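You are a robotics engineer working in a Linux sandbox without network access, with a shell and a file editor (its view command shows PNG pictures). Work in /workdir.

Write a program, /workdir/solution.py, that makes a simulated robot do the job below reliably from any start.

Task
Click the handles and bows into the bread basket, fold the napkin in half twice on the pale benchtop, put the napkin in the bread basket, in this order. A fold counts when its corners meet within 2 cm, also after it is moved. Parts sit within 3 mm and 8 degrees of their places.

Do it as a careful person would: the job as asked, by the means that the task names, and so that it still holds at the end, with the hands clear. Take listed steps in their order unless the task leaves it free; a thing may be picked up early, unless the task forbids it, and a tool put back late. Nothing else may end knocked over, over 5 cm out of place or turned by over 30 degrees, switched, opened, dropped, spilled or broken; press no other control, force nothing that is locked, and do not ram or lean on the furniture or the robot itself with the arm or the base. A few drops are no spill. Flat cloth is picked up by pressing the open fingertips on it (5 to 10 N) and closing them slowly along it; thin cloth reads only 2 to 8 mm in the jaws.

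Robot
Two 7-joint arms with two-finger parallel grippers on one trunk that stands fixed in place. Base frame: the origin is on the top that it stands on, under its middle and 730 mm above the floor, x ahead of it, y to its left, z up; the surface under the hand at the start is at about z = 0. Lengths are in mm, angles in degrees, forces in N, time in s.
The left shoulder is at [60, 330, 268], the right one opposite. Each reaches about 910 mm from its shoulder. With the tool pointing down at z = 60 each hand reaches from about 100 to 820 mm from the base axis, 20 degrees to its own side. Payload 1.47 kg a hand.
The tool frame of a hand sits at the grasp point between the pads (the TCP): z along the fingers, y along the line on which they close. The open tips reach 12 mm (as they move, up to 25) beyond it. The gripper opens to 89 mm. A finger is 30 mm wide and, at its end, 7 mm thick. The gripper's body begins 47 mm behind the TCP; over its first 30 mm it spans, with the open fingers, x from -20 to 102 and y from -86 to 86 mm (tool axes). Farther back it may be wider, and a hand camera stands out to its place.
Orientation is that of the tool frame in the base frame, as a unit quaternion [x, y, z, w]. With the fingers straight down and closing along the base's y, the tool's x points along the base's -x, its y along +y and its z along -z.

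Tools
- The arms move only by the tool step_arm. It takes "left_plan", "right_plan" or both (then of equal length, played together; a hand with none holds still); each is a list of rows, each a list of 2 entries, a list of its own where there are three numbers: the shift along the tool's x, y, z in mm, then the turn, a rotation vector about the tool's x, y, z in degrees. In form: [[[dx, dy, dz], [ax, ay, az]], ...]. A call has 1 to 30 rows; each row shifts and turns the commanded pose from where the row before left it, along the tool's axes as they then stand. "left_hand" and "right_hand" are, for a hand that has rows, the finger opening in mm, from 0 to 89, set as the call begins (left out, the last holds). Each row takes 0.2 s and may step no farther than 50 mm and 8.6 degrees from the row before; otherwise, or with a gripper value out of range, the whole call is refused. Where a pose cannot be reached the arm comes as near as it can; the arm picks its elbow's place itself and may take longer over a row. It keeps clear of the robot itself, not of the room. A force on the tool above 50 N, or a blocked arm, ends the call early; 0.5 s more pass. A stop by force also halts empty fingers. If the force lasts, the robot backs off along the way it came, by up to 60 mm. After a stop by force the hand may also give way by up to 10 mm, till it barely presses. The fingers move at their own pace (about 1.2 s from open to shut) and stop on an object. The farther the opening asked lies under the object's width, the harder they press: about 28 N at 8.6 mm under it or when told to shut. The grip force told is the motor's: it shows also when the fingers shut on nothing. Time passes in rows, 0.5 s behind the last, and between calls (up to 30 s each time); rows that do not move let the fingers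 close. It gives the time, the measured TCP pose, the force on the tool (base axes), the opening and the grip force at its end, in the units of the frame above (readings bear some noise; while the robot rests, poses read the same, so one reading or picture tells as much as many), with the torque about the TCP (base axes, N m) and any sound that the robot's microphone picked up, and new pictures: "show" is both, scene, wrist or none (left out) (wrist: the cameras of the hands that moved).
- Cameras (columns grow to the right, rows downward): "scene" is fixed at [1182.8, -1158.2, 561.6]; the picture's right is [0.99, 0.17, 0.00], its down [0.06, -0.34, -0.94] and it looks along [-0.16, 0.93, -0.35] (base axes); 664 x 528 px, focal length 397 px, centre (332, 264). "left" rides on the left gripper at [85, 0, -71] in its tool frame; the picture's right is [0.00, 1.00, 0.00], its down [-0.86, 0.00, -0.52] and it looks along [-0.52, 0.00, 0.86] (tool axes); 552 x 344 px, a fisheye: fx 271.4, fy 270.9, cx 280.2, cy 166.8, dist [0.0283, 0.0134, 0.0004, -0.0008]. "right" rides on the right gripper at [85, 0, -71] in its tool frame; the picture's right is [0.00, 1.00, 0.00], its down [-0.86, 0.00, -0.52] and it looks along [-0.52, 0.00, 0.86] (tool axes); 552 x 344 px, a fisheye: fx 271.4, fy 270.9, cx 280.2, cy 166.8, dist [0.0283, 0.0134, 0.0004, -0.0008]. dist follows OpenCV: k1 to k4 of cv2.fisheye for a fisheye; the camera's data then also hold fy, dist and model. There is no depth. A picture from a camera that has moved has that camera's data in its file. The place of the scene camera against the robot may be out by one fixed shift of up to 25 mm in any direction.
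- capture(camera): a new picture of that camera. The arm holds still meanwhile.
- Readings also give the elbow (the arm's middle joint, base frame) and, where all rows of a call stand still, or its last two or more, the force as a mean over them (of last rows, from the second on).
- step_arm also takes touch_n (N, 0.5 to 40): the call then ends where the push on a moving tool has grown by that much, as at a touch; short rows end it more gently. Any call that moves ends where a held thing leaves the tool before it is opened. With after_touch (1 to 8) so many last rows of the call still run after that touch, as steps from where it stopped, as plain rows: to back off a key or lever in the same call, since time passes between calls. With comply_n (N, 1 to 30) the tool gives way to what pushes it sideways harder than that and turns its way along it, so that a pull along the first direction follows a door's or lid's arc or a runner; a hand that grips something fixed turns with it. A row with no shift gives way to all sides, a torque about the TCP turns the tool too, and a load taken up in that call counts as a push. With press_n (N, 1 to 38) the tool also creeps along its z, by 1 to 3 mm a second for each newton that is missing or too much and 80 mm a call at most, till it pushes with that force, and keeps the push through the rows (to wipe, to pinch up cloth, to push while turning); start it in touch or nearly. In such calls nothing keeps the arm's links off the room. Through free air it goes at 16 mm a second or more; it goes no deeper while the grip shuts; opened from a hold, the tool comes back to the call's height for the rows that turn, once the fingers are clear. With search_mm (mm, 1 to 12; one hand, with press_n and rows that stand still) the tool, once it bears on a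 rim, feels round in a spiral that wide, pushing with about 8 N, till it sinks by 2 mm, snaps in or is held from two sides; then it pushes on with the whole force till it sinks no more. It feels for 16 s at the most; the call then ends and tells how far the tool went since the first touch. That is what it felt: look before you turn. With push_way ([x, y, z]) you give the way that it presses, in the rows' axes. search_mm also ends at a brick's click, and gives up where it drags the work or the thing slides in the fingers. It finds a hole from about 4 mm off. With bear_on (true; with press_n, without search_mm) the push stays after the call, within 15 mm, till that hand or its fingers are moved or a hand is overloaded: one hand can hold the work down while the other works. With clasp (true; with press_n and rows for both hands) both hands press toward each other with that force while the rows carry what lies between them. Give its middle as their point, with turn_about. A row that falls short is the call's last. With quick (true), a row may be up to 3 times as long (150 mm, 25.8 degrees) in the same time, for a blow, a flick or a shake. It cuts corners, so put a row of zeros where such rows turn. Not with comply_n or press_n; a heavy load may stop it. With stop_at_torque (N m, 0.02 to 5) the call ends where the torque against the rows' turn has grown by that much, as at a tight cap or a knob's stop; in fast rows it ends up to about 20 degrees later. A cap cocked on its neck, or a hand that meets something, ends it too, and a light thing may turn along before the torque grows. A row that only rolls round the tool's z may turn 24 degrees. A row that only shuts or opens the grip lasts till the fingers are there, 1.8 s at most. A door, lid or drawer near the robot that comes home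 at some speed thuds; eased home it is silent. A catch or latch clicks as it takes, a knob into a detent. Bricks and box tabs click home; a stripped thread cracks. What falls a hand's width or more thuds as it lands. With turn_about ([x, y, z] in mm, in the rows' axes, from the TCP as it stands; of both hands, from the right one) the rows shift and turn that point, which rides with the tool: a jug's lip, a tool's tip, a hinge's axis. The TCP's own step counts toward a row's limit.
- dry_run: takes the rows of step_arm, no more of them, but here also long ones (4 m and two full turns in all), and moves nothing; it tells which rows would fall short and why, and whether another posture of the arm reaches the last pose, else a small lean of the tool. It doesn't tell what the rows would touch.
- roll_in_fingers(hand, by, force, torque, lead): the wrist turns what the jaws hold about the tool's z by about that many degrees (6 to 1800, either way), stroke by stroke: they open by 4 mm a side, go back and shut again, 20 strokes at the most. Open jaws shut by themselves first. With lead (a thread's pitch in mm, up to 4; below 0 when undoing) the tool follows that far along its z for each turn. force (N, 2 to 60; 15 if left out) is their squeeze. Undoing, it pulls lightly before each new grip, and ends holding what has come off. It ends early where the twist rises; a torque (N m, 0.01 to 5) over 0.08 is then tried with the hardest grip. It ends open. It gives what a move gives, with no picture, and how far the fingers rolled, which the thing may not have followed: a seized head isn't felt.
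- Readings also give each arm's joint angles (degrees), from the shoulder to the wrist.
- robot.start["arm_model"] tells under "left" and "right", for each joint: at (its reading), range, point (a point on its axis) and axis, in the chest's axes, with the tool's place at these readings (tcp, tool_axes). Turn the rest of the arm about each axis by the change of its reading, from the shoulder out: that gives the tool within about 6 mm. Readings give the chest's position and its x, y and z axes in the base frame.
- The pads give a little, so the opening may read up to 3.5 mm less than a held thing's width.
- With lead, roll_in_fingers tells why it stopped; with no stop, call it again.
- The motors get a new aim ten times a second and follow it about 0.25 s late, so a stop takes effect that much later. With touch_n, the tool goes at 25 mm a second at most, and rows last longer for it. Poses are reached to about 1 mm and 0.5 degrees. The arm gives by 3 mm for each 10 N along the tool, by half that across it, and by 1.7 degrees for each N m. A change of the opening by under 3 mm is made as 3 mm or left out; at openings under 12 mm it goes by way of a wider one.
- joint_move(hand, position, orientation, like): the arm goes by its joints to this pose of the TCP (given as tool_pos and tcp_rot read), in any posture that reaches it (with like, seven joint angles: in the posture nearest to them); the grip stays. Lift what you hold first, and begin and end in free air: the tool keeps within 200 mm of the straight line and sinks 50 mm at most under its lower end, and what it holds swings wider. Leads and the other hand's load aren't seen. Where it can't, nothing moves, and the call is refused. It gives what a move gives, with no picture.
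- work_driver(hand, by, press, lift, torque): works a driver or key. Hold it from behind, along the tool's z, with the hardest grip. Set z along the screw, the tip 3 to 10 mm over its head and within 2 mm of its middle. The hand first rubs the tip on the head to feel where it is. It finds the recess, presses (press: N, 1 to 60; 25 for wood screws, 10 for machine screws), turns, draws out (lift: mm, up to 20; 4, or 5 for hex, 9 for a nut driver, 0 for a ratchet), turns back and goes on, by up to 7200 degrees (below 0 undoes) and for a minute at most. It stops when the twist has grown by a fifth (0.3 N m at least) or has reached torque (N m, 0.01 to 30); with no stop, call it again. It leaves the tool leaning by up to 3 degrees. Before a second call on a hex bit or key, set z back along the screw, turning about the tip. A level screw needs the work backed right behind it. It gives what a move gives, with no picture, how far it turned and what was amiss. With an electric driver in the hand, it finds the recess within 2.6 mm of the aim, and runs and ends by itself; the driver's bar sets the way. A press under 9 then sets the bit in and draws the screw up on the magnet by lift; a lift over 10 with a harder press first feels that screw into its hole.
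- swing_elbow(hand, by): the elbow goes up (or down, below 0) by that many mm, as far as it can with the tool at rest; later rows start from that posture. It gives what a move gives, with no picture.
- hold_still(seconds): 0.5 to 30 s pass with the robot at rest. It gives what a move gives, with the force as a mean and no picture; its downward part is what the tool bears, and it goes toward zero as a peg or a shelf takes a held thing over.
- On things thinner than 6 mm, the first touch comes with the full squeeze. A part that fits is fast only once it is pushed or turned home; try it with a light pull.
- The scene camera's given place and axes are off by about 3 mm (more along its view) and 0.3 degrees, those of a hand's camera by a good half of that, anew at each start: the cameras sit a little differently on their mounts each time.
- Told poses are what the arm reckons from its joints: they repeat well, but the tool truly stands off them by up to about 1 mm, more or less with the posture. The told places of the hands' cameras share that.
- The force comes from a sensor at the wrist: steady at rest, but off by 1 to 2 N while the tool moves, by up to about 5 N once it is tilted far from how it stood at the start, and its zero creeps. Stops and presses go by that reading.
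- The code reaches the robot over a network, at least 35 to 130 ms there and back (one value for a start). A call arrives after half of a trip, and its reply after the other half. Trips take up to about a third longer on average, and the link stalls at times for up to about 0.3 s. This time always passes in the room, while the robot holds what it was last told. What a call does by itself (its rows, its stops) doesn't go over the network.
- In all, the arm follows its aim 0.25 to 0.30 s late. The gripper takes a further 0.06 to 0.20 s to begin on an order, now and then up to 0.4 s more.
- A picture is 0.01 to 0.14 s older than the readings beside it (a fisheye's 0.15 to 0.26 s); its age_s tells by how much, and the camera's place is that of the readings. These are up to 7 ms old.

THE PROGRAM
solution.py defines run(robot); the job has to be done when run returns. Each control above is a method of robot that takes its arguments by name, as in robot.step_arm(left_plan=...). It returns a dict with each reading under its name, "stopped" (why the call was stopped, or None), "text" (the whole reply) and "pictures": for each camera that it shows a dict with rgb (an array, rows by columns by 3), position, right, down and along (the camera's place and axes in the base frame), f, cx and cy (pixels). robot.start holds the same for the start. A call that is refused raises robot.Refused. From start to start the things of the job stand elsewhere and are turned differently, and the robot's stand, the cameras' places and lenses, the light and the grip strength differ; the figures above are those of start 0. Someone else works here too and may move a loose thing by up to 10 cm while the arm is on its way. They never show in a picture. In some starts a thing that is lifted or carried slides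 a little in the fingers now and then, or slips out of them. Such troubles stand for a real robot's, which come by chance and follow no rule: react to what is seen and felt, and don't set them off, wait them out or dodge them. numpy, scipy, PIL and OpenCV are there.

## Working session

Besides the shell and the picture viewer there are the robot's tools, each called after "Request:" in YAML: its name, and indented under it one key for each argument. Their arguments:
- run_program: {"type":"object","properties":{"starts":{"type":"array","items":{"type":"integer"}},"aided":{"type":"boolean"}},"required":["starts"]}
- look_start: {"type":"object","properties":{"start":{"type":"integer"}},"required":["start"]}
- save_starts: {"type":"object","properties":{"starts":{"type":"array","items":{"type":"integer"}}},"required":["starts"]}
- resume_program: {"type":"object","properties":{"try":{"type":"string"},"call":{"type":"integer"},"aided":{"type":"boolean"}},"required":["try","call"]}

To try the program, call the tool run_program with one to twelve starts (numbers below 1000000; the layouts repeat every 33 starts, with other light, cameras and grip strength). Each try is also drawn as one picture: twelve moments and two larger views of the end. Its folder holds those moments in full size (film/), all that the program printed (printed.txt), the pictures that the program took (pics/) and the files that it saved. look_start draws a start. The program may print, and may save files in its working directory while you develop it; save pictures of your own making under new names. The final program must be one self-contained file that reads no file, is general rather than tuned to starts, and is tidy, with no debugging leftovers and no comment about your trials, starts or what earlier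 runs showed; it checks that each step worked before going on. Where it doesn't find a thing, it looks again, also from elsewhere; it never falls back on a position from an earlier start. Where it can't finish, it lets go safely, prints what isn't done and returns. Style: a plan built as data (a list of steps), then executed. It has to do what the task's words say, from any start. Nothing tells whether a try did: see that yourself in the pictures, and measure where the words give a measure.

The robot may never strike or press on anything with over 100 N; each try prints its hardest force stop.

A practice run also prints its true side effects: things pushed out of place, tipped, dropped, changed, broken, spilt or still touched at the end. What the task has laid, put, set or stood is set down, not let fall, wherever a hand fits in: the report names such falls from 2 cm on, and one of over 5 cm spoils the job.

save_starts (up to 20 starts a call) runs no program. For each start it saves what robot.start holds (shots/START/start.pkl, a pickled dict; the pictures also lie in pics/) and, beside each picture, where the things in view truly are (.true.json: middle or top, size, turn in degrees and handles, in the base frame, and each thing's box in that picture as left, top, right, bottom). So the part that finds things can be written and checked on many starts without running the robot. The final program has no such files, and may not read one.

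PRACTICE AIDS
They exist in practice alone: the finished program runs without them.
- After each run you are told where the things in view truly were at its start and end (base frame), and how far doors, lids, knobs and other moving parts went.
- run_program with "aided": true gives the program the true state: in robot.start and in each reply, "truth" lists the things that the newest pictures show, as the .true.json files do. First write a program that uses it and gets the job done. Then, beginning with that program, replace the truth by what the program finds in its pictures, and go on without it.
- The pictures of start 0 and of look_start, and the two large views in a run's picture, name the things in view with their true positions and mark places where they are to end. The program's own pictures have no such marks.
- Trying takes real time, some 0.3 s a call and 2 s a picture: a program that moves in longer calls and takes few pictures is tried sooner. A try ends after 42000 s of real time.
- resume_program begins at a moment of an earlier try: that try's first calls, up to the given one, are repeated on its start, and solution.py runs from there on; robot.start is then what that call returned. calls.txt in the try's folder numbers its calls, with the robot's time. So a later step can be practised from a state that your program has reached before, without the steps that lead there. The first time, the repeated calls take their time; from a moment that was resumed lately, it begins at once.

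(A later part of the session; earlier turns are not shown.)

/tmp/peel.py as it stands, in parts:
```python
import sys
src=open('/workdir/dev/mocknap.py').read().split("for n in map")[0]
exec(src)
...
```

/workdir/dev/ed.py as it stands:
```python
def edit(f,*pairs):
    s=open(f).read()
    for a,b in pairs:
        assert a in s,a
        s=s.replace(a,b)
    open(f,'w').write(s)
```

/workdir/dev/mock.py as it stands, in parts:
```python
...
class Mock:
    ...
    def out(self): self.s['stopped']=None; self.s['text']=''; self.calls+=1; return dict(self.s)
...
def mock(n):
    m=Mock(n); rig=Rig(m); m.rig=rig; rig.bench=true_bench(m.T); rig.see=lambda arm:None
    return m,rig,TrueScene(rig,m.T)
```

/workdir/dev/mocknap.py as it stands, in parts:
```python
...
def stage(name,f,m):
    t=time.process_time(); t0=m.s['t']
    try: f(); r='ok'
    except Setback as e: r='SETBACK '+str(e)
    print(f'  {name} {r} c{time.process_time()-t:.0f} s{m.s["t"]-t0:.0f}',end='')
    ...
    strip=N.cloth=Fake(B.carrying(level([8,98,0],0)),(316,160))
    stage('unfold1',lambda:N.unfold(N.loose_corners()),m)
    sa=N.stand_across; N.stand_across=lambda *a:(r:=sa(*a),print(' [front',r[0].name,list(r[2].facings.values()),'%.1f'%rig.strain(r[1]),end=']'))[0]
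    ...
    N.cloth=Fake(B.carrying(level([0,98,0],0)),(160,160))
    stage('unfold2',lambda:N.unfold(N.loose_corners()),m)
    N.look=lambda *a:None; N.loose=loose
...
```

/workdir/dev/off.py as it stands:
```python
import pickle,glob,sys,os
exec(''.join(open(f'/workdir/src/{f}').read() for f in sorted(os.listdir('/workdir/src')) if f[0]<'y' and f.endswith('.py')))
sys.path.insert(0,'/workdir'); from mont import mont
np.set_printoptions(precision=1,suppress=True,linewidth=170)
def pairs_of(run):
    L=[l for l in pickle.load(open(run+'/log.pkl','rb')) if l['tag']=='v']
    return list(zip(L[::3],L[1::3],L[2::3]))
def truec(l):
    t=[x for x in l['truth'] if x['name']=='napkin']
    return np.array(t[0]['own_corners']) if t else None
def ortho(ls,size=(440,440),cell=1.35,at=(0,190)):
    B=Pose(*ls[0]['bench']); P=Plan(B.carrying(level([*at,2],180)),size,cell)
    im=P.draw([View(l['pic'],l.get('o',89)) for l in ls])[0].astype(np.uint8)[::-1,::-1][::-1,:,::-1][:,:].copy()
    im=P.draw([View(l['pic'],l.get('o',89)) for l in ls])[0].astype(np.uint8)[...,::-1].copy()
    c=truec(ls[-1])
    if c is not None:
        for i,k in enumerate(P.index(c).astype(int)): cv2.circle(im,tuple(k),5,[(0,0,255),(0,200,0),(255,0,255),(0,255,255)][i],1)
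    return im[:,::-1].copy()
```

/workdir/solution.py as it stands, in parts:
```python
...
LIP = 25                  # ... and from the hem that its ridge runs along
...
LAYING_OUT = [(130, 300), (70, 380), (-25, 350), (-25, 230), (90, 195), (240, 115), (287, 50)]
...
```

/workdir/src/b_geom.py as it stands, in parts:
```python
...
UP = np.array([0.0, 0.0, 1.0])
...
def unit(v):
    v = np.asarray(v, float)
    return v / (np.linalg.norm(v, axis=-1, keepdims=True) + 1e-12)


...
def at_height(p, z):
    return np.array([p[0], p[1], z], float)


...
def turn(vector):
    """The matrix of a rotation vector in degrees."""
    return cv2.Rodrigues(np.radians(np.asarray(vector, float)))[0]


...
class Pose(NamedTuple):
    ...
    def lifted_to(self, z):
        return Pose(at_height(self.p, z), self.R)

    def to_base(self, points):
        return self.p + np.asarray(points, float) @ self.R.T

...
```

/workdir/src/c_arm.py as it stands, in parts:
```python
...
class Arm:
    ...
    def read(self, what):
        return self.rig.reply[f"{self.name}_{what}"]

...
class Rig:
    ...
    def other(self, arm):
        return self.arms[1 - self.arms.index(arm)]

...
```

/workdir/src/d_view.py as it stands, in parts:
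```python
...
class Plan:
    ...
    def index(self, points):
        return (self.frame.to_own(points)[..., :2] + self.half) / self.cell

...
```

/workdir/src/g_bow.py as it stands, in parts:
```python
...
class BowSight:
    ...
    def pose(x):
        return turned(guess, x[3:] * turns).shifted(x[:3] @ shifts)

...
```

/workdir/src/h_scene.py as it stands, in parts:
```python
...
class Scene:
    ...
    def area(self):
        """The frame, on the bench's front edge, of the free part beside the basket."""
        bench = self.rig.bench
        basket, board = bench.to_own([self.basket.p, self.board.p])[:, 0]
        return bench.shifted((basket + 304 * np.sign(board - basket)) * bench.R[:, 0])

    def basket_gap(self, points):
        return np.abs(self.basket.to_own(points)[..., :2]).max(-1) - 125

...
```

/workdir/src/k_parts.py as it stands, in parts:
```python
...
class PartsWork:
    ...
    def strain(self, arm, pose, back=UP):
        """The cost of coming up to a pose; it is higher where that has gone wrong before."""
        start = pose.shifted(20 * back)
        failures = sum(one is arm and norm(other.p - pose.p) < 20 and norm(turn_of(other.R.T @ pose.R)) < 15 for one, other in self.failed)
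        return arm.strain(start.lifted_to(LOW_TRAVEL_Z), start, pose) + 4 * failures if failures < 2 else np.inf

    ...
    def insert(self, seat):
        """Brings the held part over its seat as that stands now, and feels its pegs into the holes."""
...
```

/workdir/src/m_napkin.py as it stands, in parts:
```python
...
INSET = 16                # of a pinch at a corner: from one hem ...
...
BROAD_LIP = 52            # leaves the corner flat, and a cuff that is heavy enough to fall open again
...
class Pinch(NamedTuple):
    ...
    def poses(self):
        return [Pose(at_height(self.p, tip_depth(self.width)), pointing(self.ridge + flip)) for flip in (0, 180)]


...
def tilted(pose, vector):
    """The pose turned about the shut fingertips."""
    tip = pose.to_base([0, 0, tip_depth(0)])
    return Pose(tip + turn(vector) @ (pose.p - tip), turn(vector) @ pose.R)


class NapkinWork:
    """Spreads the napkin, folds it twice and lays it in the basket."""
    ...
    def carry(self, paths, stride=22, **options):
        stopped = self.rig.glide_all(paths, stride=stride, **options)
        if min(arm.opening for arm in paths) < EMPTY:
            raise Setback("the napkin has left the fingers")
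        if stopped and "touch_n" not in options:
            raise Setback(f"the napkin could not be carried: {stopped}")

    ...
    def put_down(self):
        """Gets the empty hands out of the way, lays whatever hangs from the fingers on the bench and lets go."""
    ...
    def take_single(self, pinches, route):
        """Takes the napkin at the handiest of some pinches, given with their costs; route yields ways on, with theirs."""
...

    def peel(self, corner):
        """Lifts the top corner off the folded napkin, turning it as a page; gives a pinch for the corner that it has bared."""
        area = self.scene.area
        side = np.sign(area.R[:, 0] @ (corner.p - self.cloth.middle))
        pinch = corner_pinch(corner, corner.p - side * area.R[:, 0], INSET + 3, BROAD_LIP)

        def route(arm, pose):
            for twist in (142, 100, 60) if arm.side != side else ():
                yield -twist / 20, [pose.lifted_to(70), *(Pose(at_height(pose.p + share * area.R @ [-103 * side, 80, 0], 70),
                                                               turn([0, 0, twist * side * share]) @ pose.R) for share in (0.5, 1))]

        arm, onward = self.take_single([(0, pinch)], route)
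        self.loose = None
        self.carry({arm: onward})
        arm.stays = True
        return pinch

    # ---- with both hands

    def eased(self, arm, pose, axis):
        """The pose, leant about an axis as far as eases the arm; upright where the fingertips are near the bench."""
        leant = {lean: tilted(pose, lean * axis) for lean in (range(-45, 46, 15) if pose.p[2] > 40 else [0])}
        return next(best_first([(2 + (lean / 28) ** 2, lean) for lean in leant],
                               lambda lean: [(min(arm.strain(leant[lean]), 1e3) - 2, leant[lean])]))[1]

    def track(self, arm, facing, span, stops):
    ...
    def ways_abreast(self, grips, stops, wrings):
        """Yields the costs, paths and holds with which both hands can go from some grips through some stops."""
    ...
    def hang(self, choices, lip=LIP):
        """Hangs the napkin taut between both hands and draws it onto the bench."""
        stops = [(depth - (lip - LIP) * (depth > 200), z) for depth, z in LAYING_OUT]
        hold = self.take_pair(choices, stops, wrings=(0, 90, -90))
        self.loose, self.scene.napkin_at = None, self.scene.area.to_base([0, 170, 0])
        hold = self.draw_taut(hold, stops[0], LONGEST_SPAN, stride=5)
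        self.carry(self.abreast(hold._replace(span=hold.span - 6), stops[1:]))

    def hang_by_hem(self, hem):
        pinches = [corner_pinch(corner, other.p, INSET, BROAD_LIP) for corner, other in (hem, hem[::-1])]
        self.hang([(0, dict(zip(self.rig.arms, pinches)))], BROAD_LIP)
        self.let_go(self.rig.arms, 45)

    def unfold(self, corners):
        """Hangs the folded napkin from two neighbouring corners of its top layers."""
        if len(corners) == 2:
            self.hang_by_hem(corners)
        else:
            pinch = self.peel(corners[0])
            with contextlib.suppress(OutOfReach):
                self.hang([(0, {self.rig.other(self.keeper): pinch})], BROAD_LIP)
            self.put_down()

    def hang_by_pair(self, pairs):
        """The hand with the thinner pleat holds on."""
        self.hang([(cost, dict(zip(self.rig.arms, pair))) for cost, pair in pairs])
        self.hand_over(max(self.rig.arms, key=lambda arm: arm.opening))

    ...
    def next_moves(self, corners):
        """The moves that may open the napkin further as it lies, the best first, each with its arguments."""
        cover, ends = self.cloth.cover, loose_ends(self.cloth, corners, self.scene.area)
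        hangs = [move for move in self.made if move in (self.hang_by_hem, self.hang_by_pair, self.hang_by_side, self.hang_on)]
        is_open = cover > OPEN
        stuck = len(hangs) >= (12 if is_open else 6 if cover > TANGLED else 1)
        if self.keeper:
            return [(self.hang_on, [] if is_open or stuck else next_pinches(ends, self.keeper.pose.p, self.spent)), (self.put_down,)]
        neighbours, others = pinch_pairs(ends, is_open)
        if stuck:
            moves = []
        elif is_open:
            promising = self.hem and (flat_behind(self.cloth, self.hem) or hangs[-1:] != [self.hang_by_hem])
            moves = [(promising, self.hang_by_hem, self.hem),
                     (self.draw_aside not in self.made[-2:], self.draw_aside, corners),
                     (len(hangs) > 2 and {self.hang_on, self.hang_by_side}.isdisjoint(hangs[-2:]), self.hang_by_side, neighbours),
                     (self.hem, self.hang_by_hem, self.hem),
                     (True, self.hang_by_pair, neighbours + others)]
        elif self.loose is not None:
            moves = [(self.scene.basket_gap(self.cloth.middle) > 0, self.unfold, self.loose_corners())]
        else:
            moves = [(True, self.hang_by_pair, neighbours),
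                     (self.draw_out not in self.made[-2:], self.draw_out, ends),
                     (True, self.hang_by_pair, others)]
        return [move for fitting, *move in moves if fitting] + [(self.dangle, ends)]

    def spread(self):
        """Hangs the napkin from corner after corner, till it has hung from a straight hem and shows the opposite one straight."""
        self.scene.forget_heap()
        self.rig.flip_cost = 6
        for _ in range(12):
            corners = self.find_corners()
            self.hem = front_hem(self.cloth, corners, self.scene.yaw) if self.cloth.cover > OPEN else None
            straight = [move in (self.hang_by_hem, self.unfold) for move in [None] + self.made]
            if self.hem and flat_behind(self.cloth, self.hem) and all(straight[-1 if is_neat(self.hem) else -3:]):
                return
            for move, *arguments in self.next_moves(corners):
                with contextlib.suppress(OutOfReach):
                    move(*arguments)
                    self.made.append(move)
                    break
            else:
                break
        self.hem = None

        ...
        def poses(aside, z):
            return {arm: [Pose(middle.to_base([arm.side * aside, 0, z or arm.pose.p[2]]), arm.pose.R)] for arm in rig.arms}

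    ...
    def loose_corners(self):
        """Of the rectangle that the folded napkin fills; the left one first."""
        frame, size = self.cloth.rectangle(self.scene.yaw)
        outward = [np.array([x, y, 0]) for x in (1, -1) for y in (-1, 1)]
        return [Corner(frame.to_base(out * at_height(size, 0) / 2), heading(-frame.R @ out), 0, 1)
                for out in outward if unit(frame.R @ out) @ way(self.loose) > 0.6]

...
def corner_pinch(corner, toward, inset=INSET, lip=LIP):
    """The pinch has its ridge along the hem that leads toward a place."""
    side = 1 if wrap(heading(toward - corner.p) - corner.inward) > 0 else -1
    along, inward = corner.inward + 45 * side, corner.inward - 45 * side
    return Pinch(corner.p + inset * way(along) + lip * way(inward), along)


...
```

```bash
cd /workdir && cat src/h_scene.py && cat dev/ts.py | head -40
```

```text
# ---------------------------------------------------------------- the scene

class Grip(NamedTuple):
    """A way to hold a part, in the part's frame."""
    point: tuple          # where the fingers take it
    turns: list           # that take x to a line on which they may close, with their costs
    most_roll: int        # how far the hand may be rolled about that line against the pegs
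    width: float          # the jaws read up to a quarter less
    opening: float        # with which they come and go
    face: np.ndarray      # points round the grip on which a pad may bear
    holds: list           # where the point may lie on the pads: off their middle and back from their tips
    under: float = np.inf      # the height that the fingertips have to stay under


class Kind(NamedTuple):
    name: str
    grips: list           # the best first
    shape: np.ndarray     # points on its outside
    rests: dict           # the tilts at which it may be let go on the bench, with their costs
    pegs: list            # where they begin
    doubt: tuple          # how far they may be off when it is held: along the rim and across it
    dabs: int             # how often their holes are felt for before it is taken anew

    @property
    def box(self):
        return Box(level((self.shape.max(0) + self.shape.min(0)) / 2, 0), np.ptp(self.shape, axis=0) / 2)


FIRM = 4      # the cost of a grip that just bears setting a part in
STALK = np.outer((-4, -2, 0, 2, 4), UP)
BY_TOP = Grip((0, 0, 48.5), [(turn([angle, 0, 0]) @ turn([0, 0, 90]), abs(angle) / 10) for angle in (0, 20, -20)], 40,
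              11, 34, np.zeros((1, 3)), [(0, 14)])
BY_FOOT = Grip((40, 0, 12), [(np.eye(3), 0)], 120, 14, 30, STALK, [(0, 6), (10.5, 3.7), (-10.5, 3.7), (0, 3)])
BY_ROPE = Grip((0, 0, 48.5), [(turn([0, 90, 0]), FIRM)], 180, 11, 40, np.zeros((1, 3)), [(0, 10), (0, 5), (0, 2)])
BY_SIDES = Grip((0, 0, 0), [(turn([0, 0, 90]), 0)], 40, 18, 50, STALK, [(0, 9)])
BY_LOOPS = Grip((0, 0, 0), [(np.eye(3), 0)], 180, BOW_LENGTH, 58, np.array([(0, y, z) for y in range(-9, 10, 2) for z in (-3, -1, 1, 3)]),
                list(itertools.product((0, 6, -6, 11, -11, 15, -15), (8, 6.5, 5, 3.5, 2, 0, -2))))
BY_STEM = Grip((0, 0, -8), [(turn([0, 0, angle]), FIRM) for angle in range(0, 180, 30)], 180, 12, 24, STALK,
               list(itertools.product((0, 12, -12), (8, 5, 2, 0))), under=-4.5)
HANDLE = Kind("handle", [BY_TOP, BY_FOOT, BY_ROPE], ARCH, {HANDLE_REST: 0}, [(-40, 0, 0), (40, 0, 0)], (7, 3.5), 120)
TWINE_BOW = Kind("bow", [BY_LOOPS, BY_STEM], BOW, {66: 0, 78: 0, 90: 1, 100: 10, 180: 30}, [(0, 0, -12)], (3, 5), 50)
PEG_LENGTH = 11


class Seat:
    def __init__(self, name, kind, place):
        self.name, self.kind, self.place = name, kind, place      # place: of its part, in the basket's frame


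SEATS = [Seat(f"{name} handle", HANDLE, level([x, 0, RIM_Z], 90)) for name, x in (("left", RIM), ("right", -RIM))] + [
    Seat(f"{name} bow", TWINE_BOW, level([x, RIM, RIM_Z + 12], 0)) for name, x in (("left", 70), ("middle", 0), ("right", -70))]
RACK = [level([x, 0, 22], 90) for x in (-60, -110)]      # the handles on the board
BOARD_BOXES = [Box(level([0, 0, 4], 0), (130, 60, 4)), Box(level([50, 0, 11], 0), (57, 47, 11)), Box(level([-85, 0, 11], 0), (37, 52, 11))]
BASKET_BOXES = [Box(level([0, 0, 0], 0), (125, 125, 4))] + [
    Box(level(RIM * way(yaw) + RIM_Z / 2 * UP, yaw), (7.5, 125, RIM_Z / 2)) for yaw in (0, 90, 180, 270)]
LOOKOUTS = [(u, depth, 0) for depth in (200, 450) for u in (-340, 340, 0)]      # from these all of the bench is seen
CLOSE_UP = ((-70, -25), (70, -25), (0, 45))                                       # the camera's shifts for a look in depth
SWEEP = ((-70, -55), (70, -55), (70, 55), (-70, 55))


class Scene:
    """Finds things and keeps where they were last seen."""

    def __init__(self, rig):
        self.rig = rig
        self.board = self.basket = self.napkin_at = self.heap = None
        self.rack, self.racked = list(RACK), list(RACK)      # where on the board handles may stand, and where they do
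        self.bows, self.filled = [], []                      # the loose bows, and the seats with a part

    @property
    def yaw(self):
        return heading(self.rig.bench.R[:, 0])

    @property
    def area(self):
        """The frame, on the bench's front edge, of the free part beside the basket."""
        bench = self.rig.bench
        basket, board = bench.to_own([self.basket.p, self.board.p])[:, 0]
        return bench.shifted((basket + 304 * np.sign(board - basket)) * bench.R[:, 0])

    def basket_gap(self, points):
        return np.abs(self.basket.to_own(points)[..., :2]).max(-1) - 125

    def mark(self, without=None):
        """Tells the rig what stands on the bench, but for the part at a pose."""
        groups = [(self.board, BOARD_BOXES), (self.basket, BASKET_BOXES)] + [(bow, [TWINE_BOW.box]) for bow in self.bows]
        groups += [(self.board.carrying(place), [HANDLE.box]) for place in self.racked]
        groups += [(self.basket.carrying(seat.place), [seat.kind.box]) for seat in self.filled]
        self.rig.boxes = [Box(frame.carrying(box.pose), box.half) for frame, boxes in groups for box in boxes
                          if without is None or len(boxes) > 1 or norm(frame.p - without.p) > 10]
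        self.rig.boxes += [self.heap] if self.heap else []

    def forget_heap(self):
        self.heap = None
        self.mark()

    def places(self, *first):
        """Where to look for a thing: at these places, then all over the bench."""
        return [at_height(p, 0) for p in first] + list(self.rig.bench.to_base(LOOKOUTS))

    def find_bench(self):
        """Finds the bench's front edge and its ends; if need be, the hands turn their cameras."""
        rig = self.rig
        views = [View(rig.robot.start["pictures"][arm.name], arm.opening) for arm in rig.arms]
        for lean in (-25, 50, 0):
            bench, score = locate(views, BENCH_EDGES, level([450, 0, 0], 90), (1900, 1300), np.arange(-60, 61, 2))
            if score > 0.1:
                rig.bench = bench
                return
            rig.glide_all({arm: [turned(arm.pose, [0, lean, 0])] for arm in rig.arms})
            views += [rig.see(arm) for arm in rig.arms]
        raise Setback("the bench's edge is not in view")

    def survey(self):
        """Finds the bench and what is on it, and how the cameras sit on the hands."""
        self.find_bench()
        views, middle = [], self.rig.bench.carrying(level([0, 300, 0], 0))
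        for row in np.reshape(self.places(), (2, -1, 3)):
            for place in row:
                with contextlib.suppress(Setback):
                    views += self.rig.look(place, 400)
            self.board, board = locate(views, BOARD_EDGES, middle, (1200, 640), np.arange(0, 360, 4))
            self.basket, basket = locate(views, BASKET_EDGES, middle, (1200, 640), np.arange(-45, 45, 3))
            if min(board, basket) > 0.35:
                break
        self.napkin_at = middle.p
        with contextlib.suppress(Setback):
            pose, size = Cloth(views, middle, (1200, 640), 2).rectangle(self.yaw)
            self.napkin_at, self.heap = pose.p, Box(pose, (*size / 2, 40))
        self.mark()
        self.find_board()
        views = self.find_basket()
        self.basket = max((turned(self.basket, [0, 0, yaw]) for yaw in (0, 90, 180, 270)),
                          key=lambda pose: sum(dark_spot(views, p)[1] for p in pose.to_base(HOLES)))
        self.mark()
        for arm in sorted(self.rig.arms, key=lambda arm: arm.parked):
            views = []
            for yaw, distance in ((0, 240), (120, 330), (240, 280)):
                with contextlib.suppress(Setback):
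                    views += self.rig.look(at_height(self.basket.p, RIM_Z), distance, arms=[arm], yaws=range(yaw, yaw + 90, 30))
            arm.mount = true_mount(views, self.basket)

    def check_found(self):
        if self.basket_gap(self.board.p) < 50:
            raise Setback("the basket and the board are not told apart")

    def find(self, name, edges, last, turns, distance, **how):
        """The pose of a thing and a view from right above it."""
        places = self.places(last.p)
        while places and len(places) < 12:
            place = places.pop(0)
            with contextlib.suppress(Setback):
                views = self.rig.look(place, distance, **how)
                pose, score = locate(views, edges, Pose(place, last.R), (700, 700), turns)
                if score > 0.35 and apart(pose.p, place) < 50:
                    return pose, views
                places[:0] = [pose.p] if score > 0.35 else []
            distance = 340
        raise Setback(f"the {name} is nowhere to be seen")

    def find_board(self, **how):
        self.board, views = self.find("handle board", BOARD_EDGES, self.board, np.arange(0, 360, 4), 270, **how)
        self.mark()
        return views

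    def find_basket(self, **how):
        self.basket, views = self.find("basket", BASKET_EDGES, self.basket, np.arange(-45, 45, 3), 330, shifts=((0, -40), (0, 60)), **how)
        self.mark()
        return views

    def find_seat(self, seat, arm, yaw):
        """Finds the basket and then, from close by, where exactly a seat's holes are."""
        self.find_basket(arms=[arm])
        holes = self.basket.to_base(seat.place.to_base(seat.kind.pegs))
        with contextlib.suppress(Setback):
            views = self.rig.look(holes.mean(0), 210, arms=[arm], yaws=yaw + np.array([0, -30, 30, -60, 60]))
            spots, depths = zip(*(dark_spot(views, p) for p in holes))
            if min(depths) > DARK:
                self.basket = self.basket.shifted(np.mean(spots - holes, 0))

    def find_racked(self, **how):
        """Finds the board; a handle stands in its rack where no hole is seen empty. Of holes out of view nothing new is known."""
        views = self.find_board(**how)
        depths = [max(dark_spot(views, p)[1] for p in self.board.carrying(place).to_base(HANDLE.pegs)) for place in self.rack]
        self.racked = [place for place, depth in zip(self.rack, depths)
                       if depth < 0.4 and (depth > 0 or any(place is known for known in self.racked))]
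        self.mark()

    def fallen_handle_near(self, place, distance, reach, least):
        views = self.rig.look(place, distance, SWEEP if distance > 250 else CLOSE_UP)
        for view, seat in itertools.product(views, self.filled):
            view.hide(self.basket.carrying(seat.place).to_base(seat.kind.shape))
        guesses = [locate([view], ARCH_EDGES, level(place, 0), (2 * reach, 2 * reach), np.arange(0, 360, 10))[0] for view in views]
        handle, score = max((handle_at(views, guess) for guess in guesses), key=lambda found: found[1])
        if score < least:
            raise Setback("no handle lies there")
        return handle

    def find_fallen_handle(self, *first):
        """It is plain to see on the bench and in the basket, but faint on the board's wood."""
        plain = [(place, 280, 0.4) for place in self.places(*first, self.board.p, self.basket.p)]
        for place, reach, least in plain + [(self.board.p, 140, 0.2)]:
            with contextlib.suppress(Setback):
                handle = self.fallen_handle_near(place, 310, reach, least)
                return self.fallen_handle_near(at_height(handle.p, 0), 230, 80, least)
        raise Setback("the fallen handle is nowhere to be seen")

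    def look_at_bows(self, place, distance):
        """Brings the loose bows round a place up to date; gives the bows, loose or not, that are close to it."""
        views = self.rig.look(place, distance, SWEEP if distance > 250 else CLOSE_UP)
        seen = [bow for bow in bows_in(views) if apart(bow.p, place) < 0.7 * distance]
        seated = [self.basket.to_base(seat.place.p) for seat in self.filled]
        self.bows = [bow for bow in self.bows if apart(bow.p, place) > 0.25 * distance and all(apart(bow.p, new.p) > 20 for new in seen)]
        self.bows += [bow for bow in seen if all(norm(bow.p - p) > 30 for p in seated)]
        self.mark()
        return [bow for bow in seen if apart(bow.p, place) < 60]

    def find_bows(self, *first):
        """Looks round till it knows of a loose bow."""
        for place in self.places(*first, self.board.to_base([60, 0, 0]), self.basket.p):
            if not self.bows:
                with contextlib.suppress(Setback):
                    self.look_at_bows(place, 320)
        if not self.bows:
            raise Setback("no loose bow is to be seen")


class TrueScene:
    def __init__(self,rig,T,handles=False):
        self.rig=rig; self.basket=true_basket(T) if any('centre' in t for t in find(T,'bread basket')) else rig.bench.carrying(level([310,215,0],0)); b=find(T,'handle board'); self.board=level(at_height(b[0]['centre'],0),b[0]['yaw']) if b else rig.bench.carrying(level([-320,160,0],0))
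        self.napkin_at=np.array(find(T,'napkin')[0]['centre'],float) if find(T,'napkin') else rig.bench.to_base([0,330,0]); self.yaw=heading(rig.bench.R[:,0]); self.area=rig.bench
        k=self.basket
        self.boxes=[Box(self.board.lifted_to(11),(130,60,11))]+[Box(k.carrying(level(turn([0,0,a])@[117.5,0,23],a)),(7.5,125,23)) for a in(0,90,180,270)]
        self.boxes+=[Box(k.carrying(level([x,0,73],0)),(7,47,28)) for x in(-117.5,117.5)]+[Box(k.carrying(level([0,117.5,54],0)),(95,11,9))]
        rig.boxes=self.boxes
    def forget_heap(self): pass
    def find_basket(self): pass
    def places(self,*f): return [at_height(p,0) for p in f]+list(self.rig.bench.to_base(LOOKOUTS))
    def basket_gap(self,p): return np.abs(self.basket.to_own(p)[...,:2]).max(-1)-125
def fullstart(robot):
    rig=Rig(robot); T=robot.start['truth']; rig.bench=true_bench(T); import sys; sys.stdout=open('log.txt','w',buffering=1)
    cap=robot.capture
    def see(arm):
        r=cap(camera=arm.name); rig.truth=r.get('truth'); rig.pic=r['pictures'][arm.name]; keep(rig,'v',o=arm.opening); return View(rig.pic,arm.opening)
    rig.see=see
    return rig,TrueScene(rig,T)
def which(rig,p):
    if not find(rig.truth,"napkin"): return "?"
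    c=tc(rig); d=apart(c,p); return f'c{d.argmin()}:{d.min():.0f}'
def rescene(robot,bench=(559,36,135)):
    robot.start.setdefault('arm_model',MODEL); r=robot.hold_still(seconds=0.5); r.pop('pictures',None); robot.start.update(r)
    rig=Rig(robot); B=rig.bench=level([*bench[:2],0],bench[2]); k=B.to_base([310,215,23])
    T=[dict(name='bread basket',centre=k,yaw=bench[2])]; cap=robot.capture
    def see(arm):
        r=cap(camera=arm.name); rig.truth=r.get('truth'); rig.pic=r['pictures'][arm.name]; keep(rig,'v',o=arm.opening); return View(rig.pic,arm.opening)
    rig.see=see
    return rig,TrueScene(rig,T)
def c4(rig,tag,cam='right'):
    for c in (cam,'scene'):
        r=rig.robot.capture(camera=c); t=find(r['truth'],'napkin')
        if t: break
    c=rig.bench.to_own(np.array(t[0]['own_corners'])); d=norm(c[:,None]-c)
    print(f'  {tag:8s}',str(c.round().astype(int).tolist()).replace(' ',''),'max %.0f'%d.max(),[a.opening for a in rig.arms if not a.parked])
    return c
```

```bash
cd /workdir && cat dev/ed.py && python3 - <<'EOF'
import sys
sys.path.insert(0,'/workdir/dev')
from ed import edit
edit('src/m_napkin.py',
('''        pinch = corner_pinch(corner, corner.p - side * area.R[:, 0], INSET + 3, BROAD_LIP)

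        def route(arm, pose):
            for twist in (142, 100, 60) if arm.side != side else ():
                yield -twist / 20, [pose.lifted_to(70), *(Pose(at_height(pose.p + share * area.R @ [-103 * side, 80, 0], 70),
                                                               turn([0, 0, twist * side * share]) @ pose.R) for share in (0.5, 1))]
''','''        pinch = corner_pinch(corner, corner.p - side * area.R[:, 0], INSET + 3, BROAD_LIP)
        shift = area.R @ [-103 * side, 80, 0]

        def route(arm, pose):
            for twist in (142, 100, 60) if arm.side != side else ():
                half, end = (Pose(at_height(pose.p + share * shift, 70), turn([0, 0, twist * side * share]) @ pose.R) for share in (0.5, 1))
                end = tilted(end, 25 * unit(np.cross(UP, shift)))
                if end.R[:, 0] @ shift > -30:       # the camera has to leave room for the other hand
                    yield -twist / 20, [pose.lifted_to(70), half, end]
'''))
EOF
grep -n "exec\|open(" dev/off.py | head; python3 /tmp/peel.py 0 4 14 17 18 20 | grep -v "other ok"
```

```text
def edit(f,*pairs):
    s=open(f).read()
    for a,b in pairs:
        assert a in s,a
        s=s.replace(a,b)
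    open(f,'w').write(s)
2:exec(''.join(open(f'/workdir/src/{f}').read() for f in sorted(os.listdir('/workdir/src')) if f[0]<'y' and f.endswith('.py')))
6:    L=[l for l in pickle.load(open(run+'/log.pkl','rb')) if l['tag']=='v']
layout 0 front 1
  corner [80. 18.  0.] 1
  keeper right [-50. 156.  68.] facing 59 pinch [61. 70.  0.] -180 [ 17.  15.   3. 130.  42.  37. -29.]
    inf [0, 90] 141 [32, 23, 22, -40, 75, 77, 75, 75, 75, 75]
    inf [0, 180] 141 [32, 23, 22, -53, 28, 31, 28, 28, 28, 28]
    inf [90, 90] 141 [32, 23, 22, -7, 120, 122, 120, 120, 120, 121]
    inf [90, 180] 141 [32, 23, 22, -48, 75, 77, 75, 75, 75, 74]
layout 0 front -1
  corner [-80.  18.   0.] 1
  keeper left [ 50. 156.  68.] facing -142 pinch [-61.  70.   0.] 0 [ 46.  16.   2. 132. -52.  21. -92.]
    7.521033130683538 [-180, 0] 141 [55, 76, 85, 38, 150, 154, 150, 149, 137, 132]
    11.572544660135256 [-180, 180] 141 [37, 45, 46, -4, 102, 105, 102, 102, 105, 108]
    7.490488703051521 [-90, 0] 141 [55, 76, 85, 24, 150, 153, 150, 149, 142, 132]
    inf [-90, 180] 141 [37, 45, 46, -45, 75, 77, 75, 75, 75, 74]
layout 4 front 1
  corner [80. 18.  0.] 1
  keeper right [-50. 156.  68.] facing 59 pinch [61. 70.  0.] -180 [ 27.  -3.   1. 156.  70.  10.  -9.]
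    6.552510293365618 [-180, 90] 141 [51, 55, 55, 31, 150, 150, 150, 150, 150, 151]
    inf [-180, 180] 141 [51, 55, 55, -17, 102, 102, 102, 102, 102, 108]
    inf [0, 90] 141 [32, 22, 23, -40, 75, 75, 75, 75, 75, 75]
    inf [0, 180] 141 [32, 22, 23, -53, 28, 28, 28, 28, 28, 28]
layout 4 front -1
  corner [-80.  18.   0.] 1
  keeper left [ 50. 156.  68.] facing -142 pinch [-61.  70.   0.] 0 [  33.   18.   12.  135.  -19.    2. -169.]
    inf [-180, 180] 141 [37, 46, 46, -10, 102, 102, 102, 102, 102, 108]
    11.362148322573717 [-180, 0] 141 [71, 85, 85, 31, 150, 150, 150, 150, 150, 150]
    inf [-270, 180] 141 [37, 46, 46, -45, 75, 75, 75, 75, 75, 74]
    15.875419455268366 [-270, 0] 141 [71, 85, 85, 23, 150, 150, 150, 150, 150, 146]
layout 14 front 1
  corner [80. 18.  0.] 1
   MOCK unreachable right [-44. 152.  68.]
  keeper right [-50. 156.  68.] facing -38 pinch [61. 70.  0.] -180 [  50.   -9.  -72.  161. -133.  -22. -119.]
layout 14 front -1
  corner [-80.  18.   0.] 1
  keeper left [ 50. 156.  68.] facing -142 pinch [-61.  70.   0.] 0 [  58.   21.    2.  128.  -35.    7. -138.]
    12.337738841691971 [-90, 0] 141 [71, 85, 85, 24, 150, 151, 150, 150, 140, 133]
    inf [-90, 180] 141 [37, 46, 46, -45, 75, 76, 75, 75, 77, 84]
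layout 17 front 1
  corner [80. 18.  0.] 1
  peel no hand can take the napkin where it lies
layout 17 front -1
  corner [-80.  18.   0.] 1
  keeper left [ 50. 156.  68.] facing 121 pinch [-61.  70.   0.] 0 [ 13. -18.  -6. 170.  58.  18. -18.]
    inf [90, 180] 141 [31, 22, 22, -40, 75, 77, 75, 75, 75, 76]
    6.818609732080616 [90, 0] 141 [51, 56, 55, 31, 150, 153, 150, 150, 150, 145]
    inf [180, 180] 141 [31, 22, 22, -17, 102, 105, 102, 102, 102, 112]
    11.328032675230489 [180, 0] 141 [51, 56, 55, 24, 150, 154, 150, 150, 150, 154]
layout 18 front 1
  corner [80. 18.  0.] 1
  keeper right [-50. 156.  68.] facing -38 pinch [61. 70.  0.] -180 [  75.  -51.  -89.  166.  -84.   28. -169.]
    7.945618312206671 [-180, 0] 141 [71, 86, 85, 31, 150, 151, 150, 150, 150, 155]
    12.456957258621287 [-180, 90] 141 [71, 86, 85, 23, 150, 151, 150, 150, 150, 155]
    inf [0, 0] 141 [37, 46, 46, -10, 102, 103, 102, 102, 102, 105]
    inf [0, 90] 141 [37, 46, 46, -45, 75, 75, 75, 75, 75, 77]
layout 18 front -1
  corner [-80.  18.   0.] 1
  keeper left [ 50. 156.  68.] facing -142 pinch [-61.  70.   0.] 0 [  49.   19.    4.  133.  -25.    3. -155.]
    inf [-90, 180] 141 [36, 46, 46, -45, 75, 75, 75, 75, 75, 77]
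    14.939871508039639 [-90, 0] 141 [71, 85, 85, 23, 150, 150, 150, 150, 150, 149]
layout 20 front 1
  corner [80. 18.  0.] 1
   MOCK unreachable right [-32. 142.  68.]
  keeper right [-50. 156.  68.] facing -38 pinch [61. 70.  0.] -180 [  96.  -12.  -79.  165.  -47.   -4. -169.]
    inf [0, 0] 141 [37, 46, 46, -10, 102, 102, 102, 102, 102, 105]
    inf [0, 90] 141 [37, 46, 46, -45, 75, 75, 75, 75, 75, 77]
    9.852065194729875 [-180, 0] 141 [71, 85, 86, 31, 150, 150, 150, 150, 150, 155]
    14.36479118766226 [-180, 90] 141 [71, 85, 86, 23, 150, 150, 150, 150, 150, 155]
layout 20 front -1
  corner [-80.  18.   0.] 1
  keeper left [ 50. 156.  68.] facing -142 pinch [-61.  70.   0.] 0 [  32.    9.   12.  150.  -18.   -4. -169.]
    inf [-180, 180] 141 [37, 46, 46, -10, 102, 102, 102, 102, 102, 111]
    16.234605627332424 [-180, 0] 141 [71, 85, 85, 31, 150, 150, 150, 150, 150, 155]
    inf [-270, 180] 141 [37, 46, 46, -45, 75, 75, 75, 75, 75, 77]
    20.747162610970424 [-270, 0] 141 [71, 85, 85, 23, 150, 150, 150, 150, 150, 148]
```

```bash
cd /workdir && cat > /tmp/peel2.py <<'EOF'
import sys
src=open('/workdir/dev/mocknap.py').read().split("for n in map")[0]
exec(src)
stops=[(depth - (BROAD_LIP - LIP) * (depth > 200), z) for depth, z in LAYING_OUT]
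for n in map(int,sys.argv[1:]):
  for side in (1,-1):
    m,rig,scene=mock(n); B=rig.bench; N=NapkinWork(scene); rig.flip_cost=6; print('layout',n,'side',side)
    arm=rig.arms[side>0]; o=rig.other(arm)
    pinch=Pinch(B.to_base([61*side,70,0]),scene.yaw)
    for sh in ((-103,80),(-120,90),(-140,60)):
        shift=B.R@[sh[0]*side,sh[1],0]; out=[]
        for pose in pinch.poses():
            for twist in (142,100,60,20):
                half,end=(Pose(at_height(pose.p + share * shift, 70), turn([0, 0, twist * side * share]) @ pose.R) for share in (0.5, 1))
                s=arm.strain(pose,pose.lifted_to(70),half,end)
                c=min([c for c,_,_ in N.ways_abreast({arm:[end],o:pinch.poses()},stops,(0,90,-90))],default=np.inf) if s<50 else np.inf
                out.append('%d:%.0f/%.0f'%(twist,s,c))
        print('   ',sh,' '.join(out))
EOF
python3 /tmp/peel2.py 0 4 14 17 18 20
```

```text
layout 0 side 1
    (-103, 80) 142:0/inf 100:0/inf 60:0/inf 20:0/inf 142:inf/inf 100:5/8 60:2/inf 20:1/inf
    (-120, 90) 142:0/inf 100:0/inf 60:0/8 20:0/inf 142:inf/inf 100:5/5 60:2/inf 20:1/inf
    (-140, 60) 142:0/inf 100:0/inf 60:0/inf 20:0/inf 142:inf/inf 100:5/10 60:2/inf 20:1/inf
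layout 0 side -1
    (-103, 80) 142:1/inf 100:0/inf 60:0/inf 20:0/inf 142:3/inf 100:3/inf 60:3/inf 20:3/inf
    (-120, 90) 142:1/10 100:0/8 60:0/4 20:0/4 142:3/inf 100:3/5 60:3/4 20:3/5
    (-140, 60) 142:1/7 100:0/2 60:0/2 20:0/4 142:3/inf 100:3/2 60:3/2 20:3/8
layout 4 side 1
    (-103, 80) 142:1/inf 100:1/13 60:1/6 20:1/6 142:6/6 100:3/11 60:1/6 20:1/7
    (-120, 90) 142:1/inf 100:1/9 60:1/6 20:1/6 142:6/6 100:3/10 60:1/6 20:1/6
    (-140, 60) 142:1/inf 100:1/6 60:1/6 20:1/6 142:6/6 100:3/inf 60:1/6 20:1/8
layout 4 side -1
    (-103, 80) 142:3/7 100:1/12 60:0/7 20:0/8 142:1/inf 100:1/13 60:1/6 20:1/5
    (-120, 90) 142:3/7 100:1/11 60:0/7 20:0/7 142:1/inf 100:1/9 60:1/5 20:1/5
    (-140, 60) 142:3/7 100:1/7 60:0/7 20:0/8 142:1/inf 100:1/5 60:1/5 20:1/6
layout 14 side 1
    (-103, 80) 142:3/inf 100:3/13 60:3/6 20:3/6 142:9/7 100:6/13 60:4/9 20:3/10
    (-120, 90) 142:3/inf 100:3/9 60:3/6 20:4/6 142:12/7 100:6/13 60:5/8 20:4/8
    (-140, 60) 142:3/inf 100:3/5 60:3/5 20:3/5 142:20/6 100:5/8 60:4/8 20:3/8
layout 14 side -1
    (-103, 80) 142:2/12 100:1/9 60:1/4 20:1/5 142:2/inf 100:2/10 60:2/3 20:2/4
    (-120, 90) 142:2/11 100:1/9 60:1/4 20:1/4 142:2/inf 100:2/6 60:2/3 20:2/3
    (-140, 60) 142:2/11 100:1/4 60:1/4 20:1/6 142:2/inf 100:2/3 60:2/3 20:2/5
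layout 17 side 1
    (-103, 80) 142:inf/inf 100:inf/inf 60:inf/inf 20:inf/inf 142:inf/inf 100:inf/inf 60:inf/inf 20:inf/inf
    (-120, 90) 142:inf/inf 100:inf/inf 60:inf/inf 20:inf/inf 142:inf/inf 100:inf/inf 60:inf/inf 20:inf/inf
    (-140, 60) 142:inf/inf 100:inf/inf 60:inf/inf 20:inf/inf 142:inf/inf 100:inf/inf 60:inf/inf 20:inf/inf
layout 17 side -1
    (-103, 80) 142:10/5 100:5/13 60:3/8 20:2/9 142:2/inf 100:2/12 60:2/6 20:2/5
    (-120, 90) 142:15/5 100:5/7 60:3/8 20:2/8 142:2/inf 100:2/9 60:2/5 20:2/5
    (-140, 60) 142:inf/inf 100:5/7 60:3/7 20:2/8 142:1/inf 100:1/5 60:1/5 20:2/5
layout 18 side 1
    (-103, 80) 142:1/inf 100:1/12 60:1/5 20:2/5 142:inf/inf 100:4/13 60:2/8 20:2/9
    (-120, 90) 142:2/inf 100:2/8 60:2/5 20:2/5 142:7/5 100:4/12 60:3/7 20:2/7
    (-140, 60) 142:1/inf 100:1/5 60:1/5 20:1/5 142:inf/inf 100:4/7 60:2/7 20:2/8
layout 18 side -1
    (-103, 80) 142:3/14 100:1/10 60:0/6 20:0/7 142:2/inf 100:2/11 60:2/4 20:2/4
    (-120, 90) 142:3/13 100:1/10 60:0/5 20:0/5 142:2/inf 100:2/7 60:2/4 20:2/4
    (-140, 60) 142:3/6 100:1/5 60:0/5 20:0/7 142:2/inf 100:2/4 60:2/4 20:2/5
layout 20 side 1
    (-103, 80) 142:1/inf 100:1/12 60:1/5 20:1/5 142:7/6 100:2/12 60:1/7 20:1/8
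    (-120, 90) 142:1/inf 100:1/8 60:1/5 20:1/5 142:6/6 100:3/11 60:1/7 20:1/7
    (-140, 60) 142:1/inf 100:1/5 60:1/5 20:1/5 142:7/5 100:3/7 60:1/7 20:1/8
layout 20 side -1
    (-103, 80) 142:3/7 100:1/10 60:0/5 20:0/6 142:1/inf 100:1/12 60:1/5 20:1/4
    (-120, 90) 142:3/9 100:1/9 60:0/5 20:0/5 142:1/inf 100:1/8 60:1/4 20:1/4
    (-140, 60) 142:4/6 100:1/5 60:0/5 20:0/7 142:1/inf 100:1/4 60:1/4 20:1/5
```

```bash
cd /workdir && python3 - <<'EOF'
import sys,re
sys.path.insert(0,'/workdir/dev')
from ed import edit
s=open('src/m_napkin.py').read()
a=s.index('    def peel(self, corner):'); b=s.index('    # ---- with both hands')
s=s[:a]+s[b:]
a=s.index('    def unfold(self, corners):'); b=s.index('    def hang_by_pair')
s=s[:a]+'''    def peel(self, corners):
        """Lifts the top corner off the twice folded napkin, as one turns a page, and hangs it from that and the next."""
        area, (corner,) = self.scene.area, corners
        side = np.sign(area.R[:, 0] @ (corner.p - self.cloth.middle))
        pinch = corner_pinch(corner, corner.p - side * area.R[:, 0], INSET + 3, BROAD_LIP)

        def route(arm, pose):
            end = Pose(at_height(pose.p + area.R @ [-120 * side, 90, 0], 70), turn([0, 0, 60 * side]) @ pose.R)
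            return [(0, [pose.lifted_to(70), end])] * (arm.side != side)

        arm, onward = self.take_single([(0, pinch)], route)
        self.loose, arm.stays = None, True
        self.carry({arm: onward})
        with contextlib.suppress(OutOfReach):
            self.hang([(0, {self.rig.other(arm): pinch})], BROAD_LIP)
        self.put_down()

'''+s[b:]
open('src/m_napkin.py','w').write(s)
edit('src/m_napkin.py',
('''            moves = [(self.scene.basket_gap(self.cloth.middle) > 0, self.unfold, self.loose_corners())]
''','''            loose = self.loose_corners()
            moves = [(self.scene.basket_gap(self.cloth.middle) > 0, self.hang_by_hem if len(loose) == 2 else self.peel, loose)]
'''),
("straight = [move in (self.hang_by_hem, self.unfold) for move in [None] + self.made]","straight = [move == self.hang_by_hem for move in [None] + self.made]"))
edit('dev/mocknap.py',("stage('unfold1',lambda:N.unfold(N.loose_corners()),m)","stage('unfold1',lambda:N.hang_by_hem(N.loose_corners()),m)"),
("stage('unfold2',lambda:N.unfold(N.loose_corners()),m)","stage('unfold2',lambda:N.peel(N.loose_corners()),m)"))
EOF
sed -i 's/\* (arm.side != side)$/if arm.side != side else []/' src/m_napkin.py; grep -n "arm.side != side" src/m_napkin.py; python3 dev/mocknap.py 0 4 14 17 18 20
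```

```text
321:            return [(0, [pose.lifted_to(70), end])] if arm.side != side else []
layout 0 [hold 274 [0, 0]]  hem ok c0 s40 [hold 262 [0, 0]]  fold1 ok c0 s42 [hold 284 [0, 0]]  unfold1 ok c0 s42 [front left [180, 0] 5.7] [front left [180, 0] 5.7]  fold2 ok c1 s70 loose -45 [hold 150 [90, 90]]  unfold2 ok c0 s43  basket ok c0 s32['right']  dangle ok c1 s28
layout 4 [hold 274 [0, -180]]  hem ok c0 s40 [hold 262 [0, -180]]  fold1 ok c0 s42 [hold 284 [0, -180]]  unfold1 ok c0 s42 [front right [240, 0] 5.0] [front right [240, 0] 5.0]  fold2 ok c1 s70 loose -135 [hold 150 [-90, 0]]  unfold2 ok c0 s42  basket ok c0 s32['right']  dangle ok c1 s28
layout 14 [hold 274 [0, 0]]  hem ok c0 s40 [hold 262 [0, 0]]  fold1 ok c0 s42 [hold 284 [0, 0]]  unfold1 ok c0 s42 [front right [225, 0] 8.7] [front right [225, 0] 8.7]  fold2 ok c2 s70 loose -135 [hold 150 [-90, 0]]  unfold2 ok c1 s42  basket ok c0 s32['left']  dangle ok c2 s29
layout 17 [hold 274 [-180, -180]]  hem ok c0 s40 [hold 262 [0, -180]]  fold1 ok c0 s42 [hold 284 [-180, -180]]  unfold1 ok c0 s42 [front left [180, -45] 8.5] [front left [180, -45] 8.5]  fold2 ok c1 s70 loose -45  unfold2 SETBACK no hand can take the napkin where it lies c0 s0  basket ok c0 s29['left']  dangle ok c1 s29
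layout 18 [hold 274 [0, -180]]  hem ok c0 s40 [hold 262 [0, -180]]  fold1 ok c0 s42 [hold 284 [0, -180]]  unfold1 ok c0 s42 [front right [225, 0] 7.1] [front right [225, 0] 7.1]  fold2 ok c2 s70 loose -135 [hold 150 [-90, 0]]  unfold2 ok c0 s42  basket ok c0 s32['right']  dangle ok c1 s28
layout 20 [hold 274 [0, -180]]  hem ok c0 s40 [hold 262 [0, -180]]  fold1 ok c0 s42 [hold 284 [0, -180]]  unfold1 ok c0 s42 [front right [240, 0] 5.0] [front right [240, 0] 5.0]  fold2 ok c1 s70 loose -135 [hold 150 [-90, 0]]  unfold2 ok c0 s42  basket ok c0 s32['right']  dangle ok c1 s28
```

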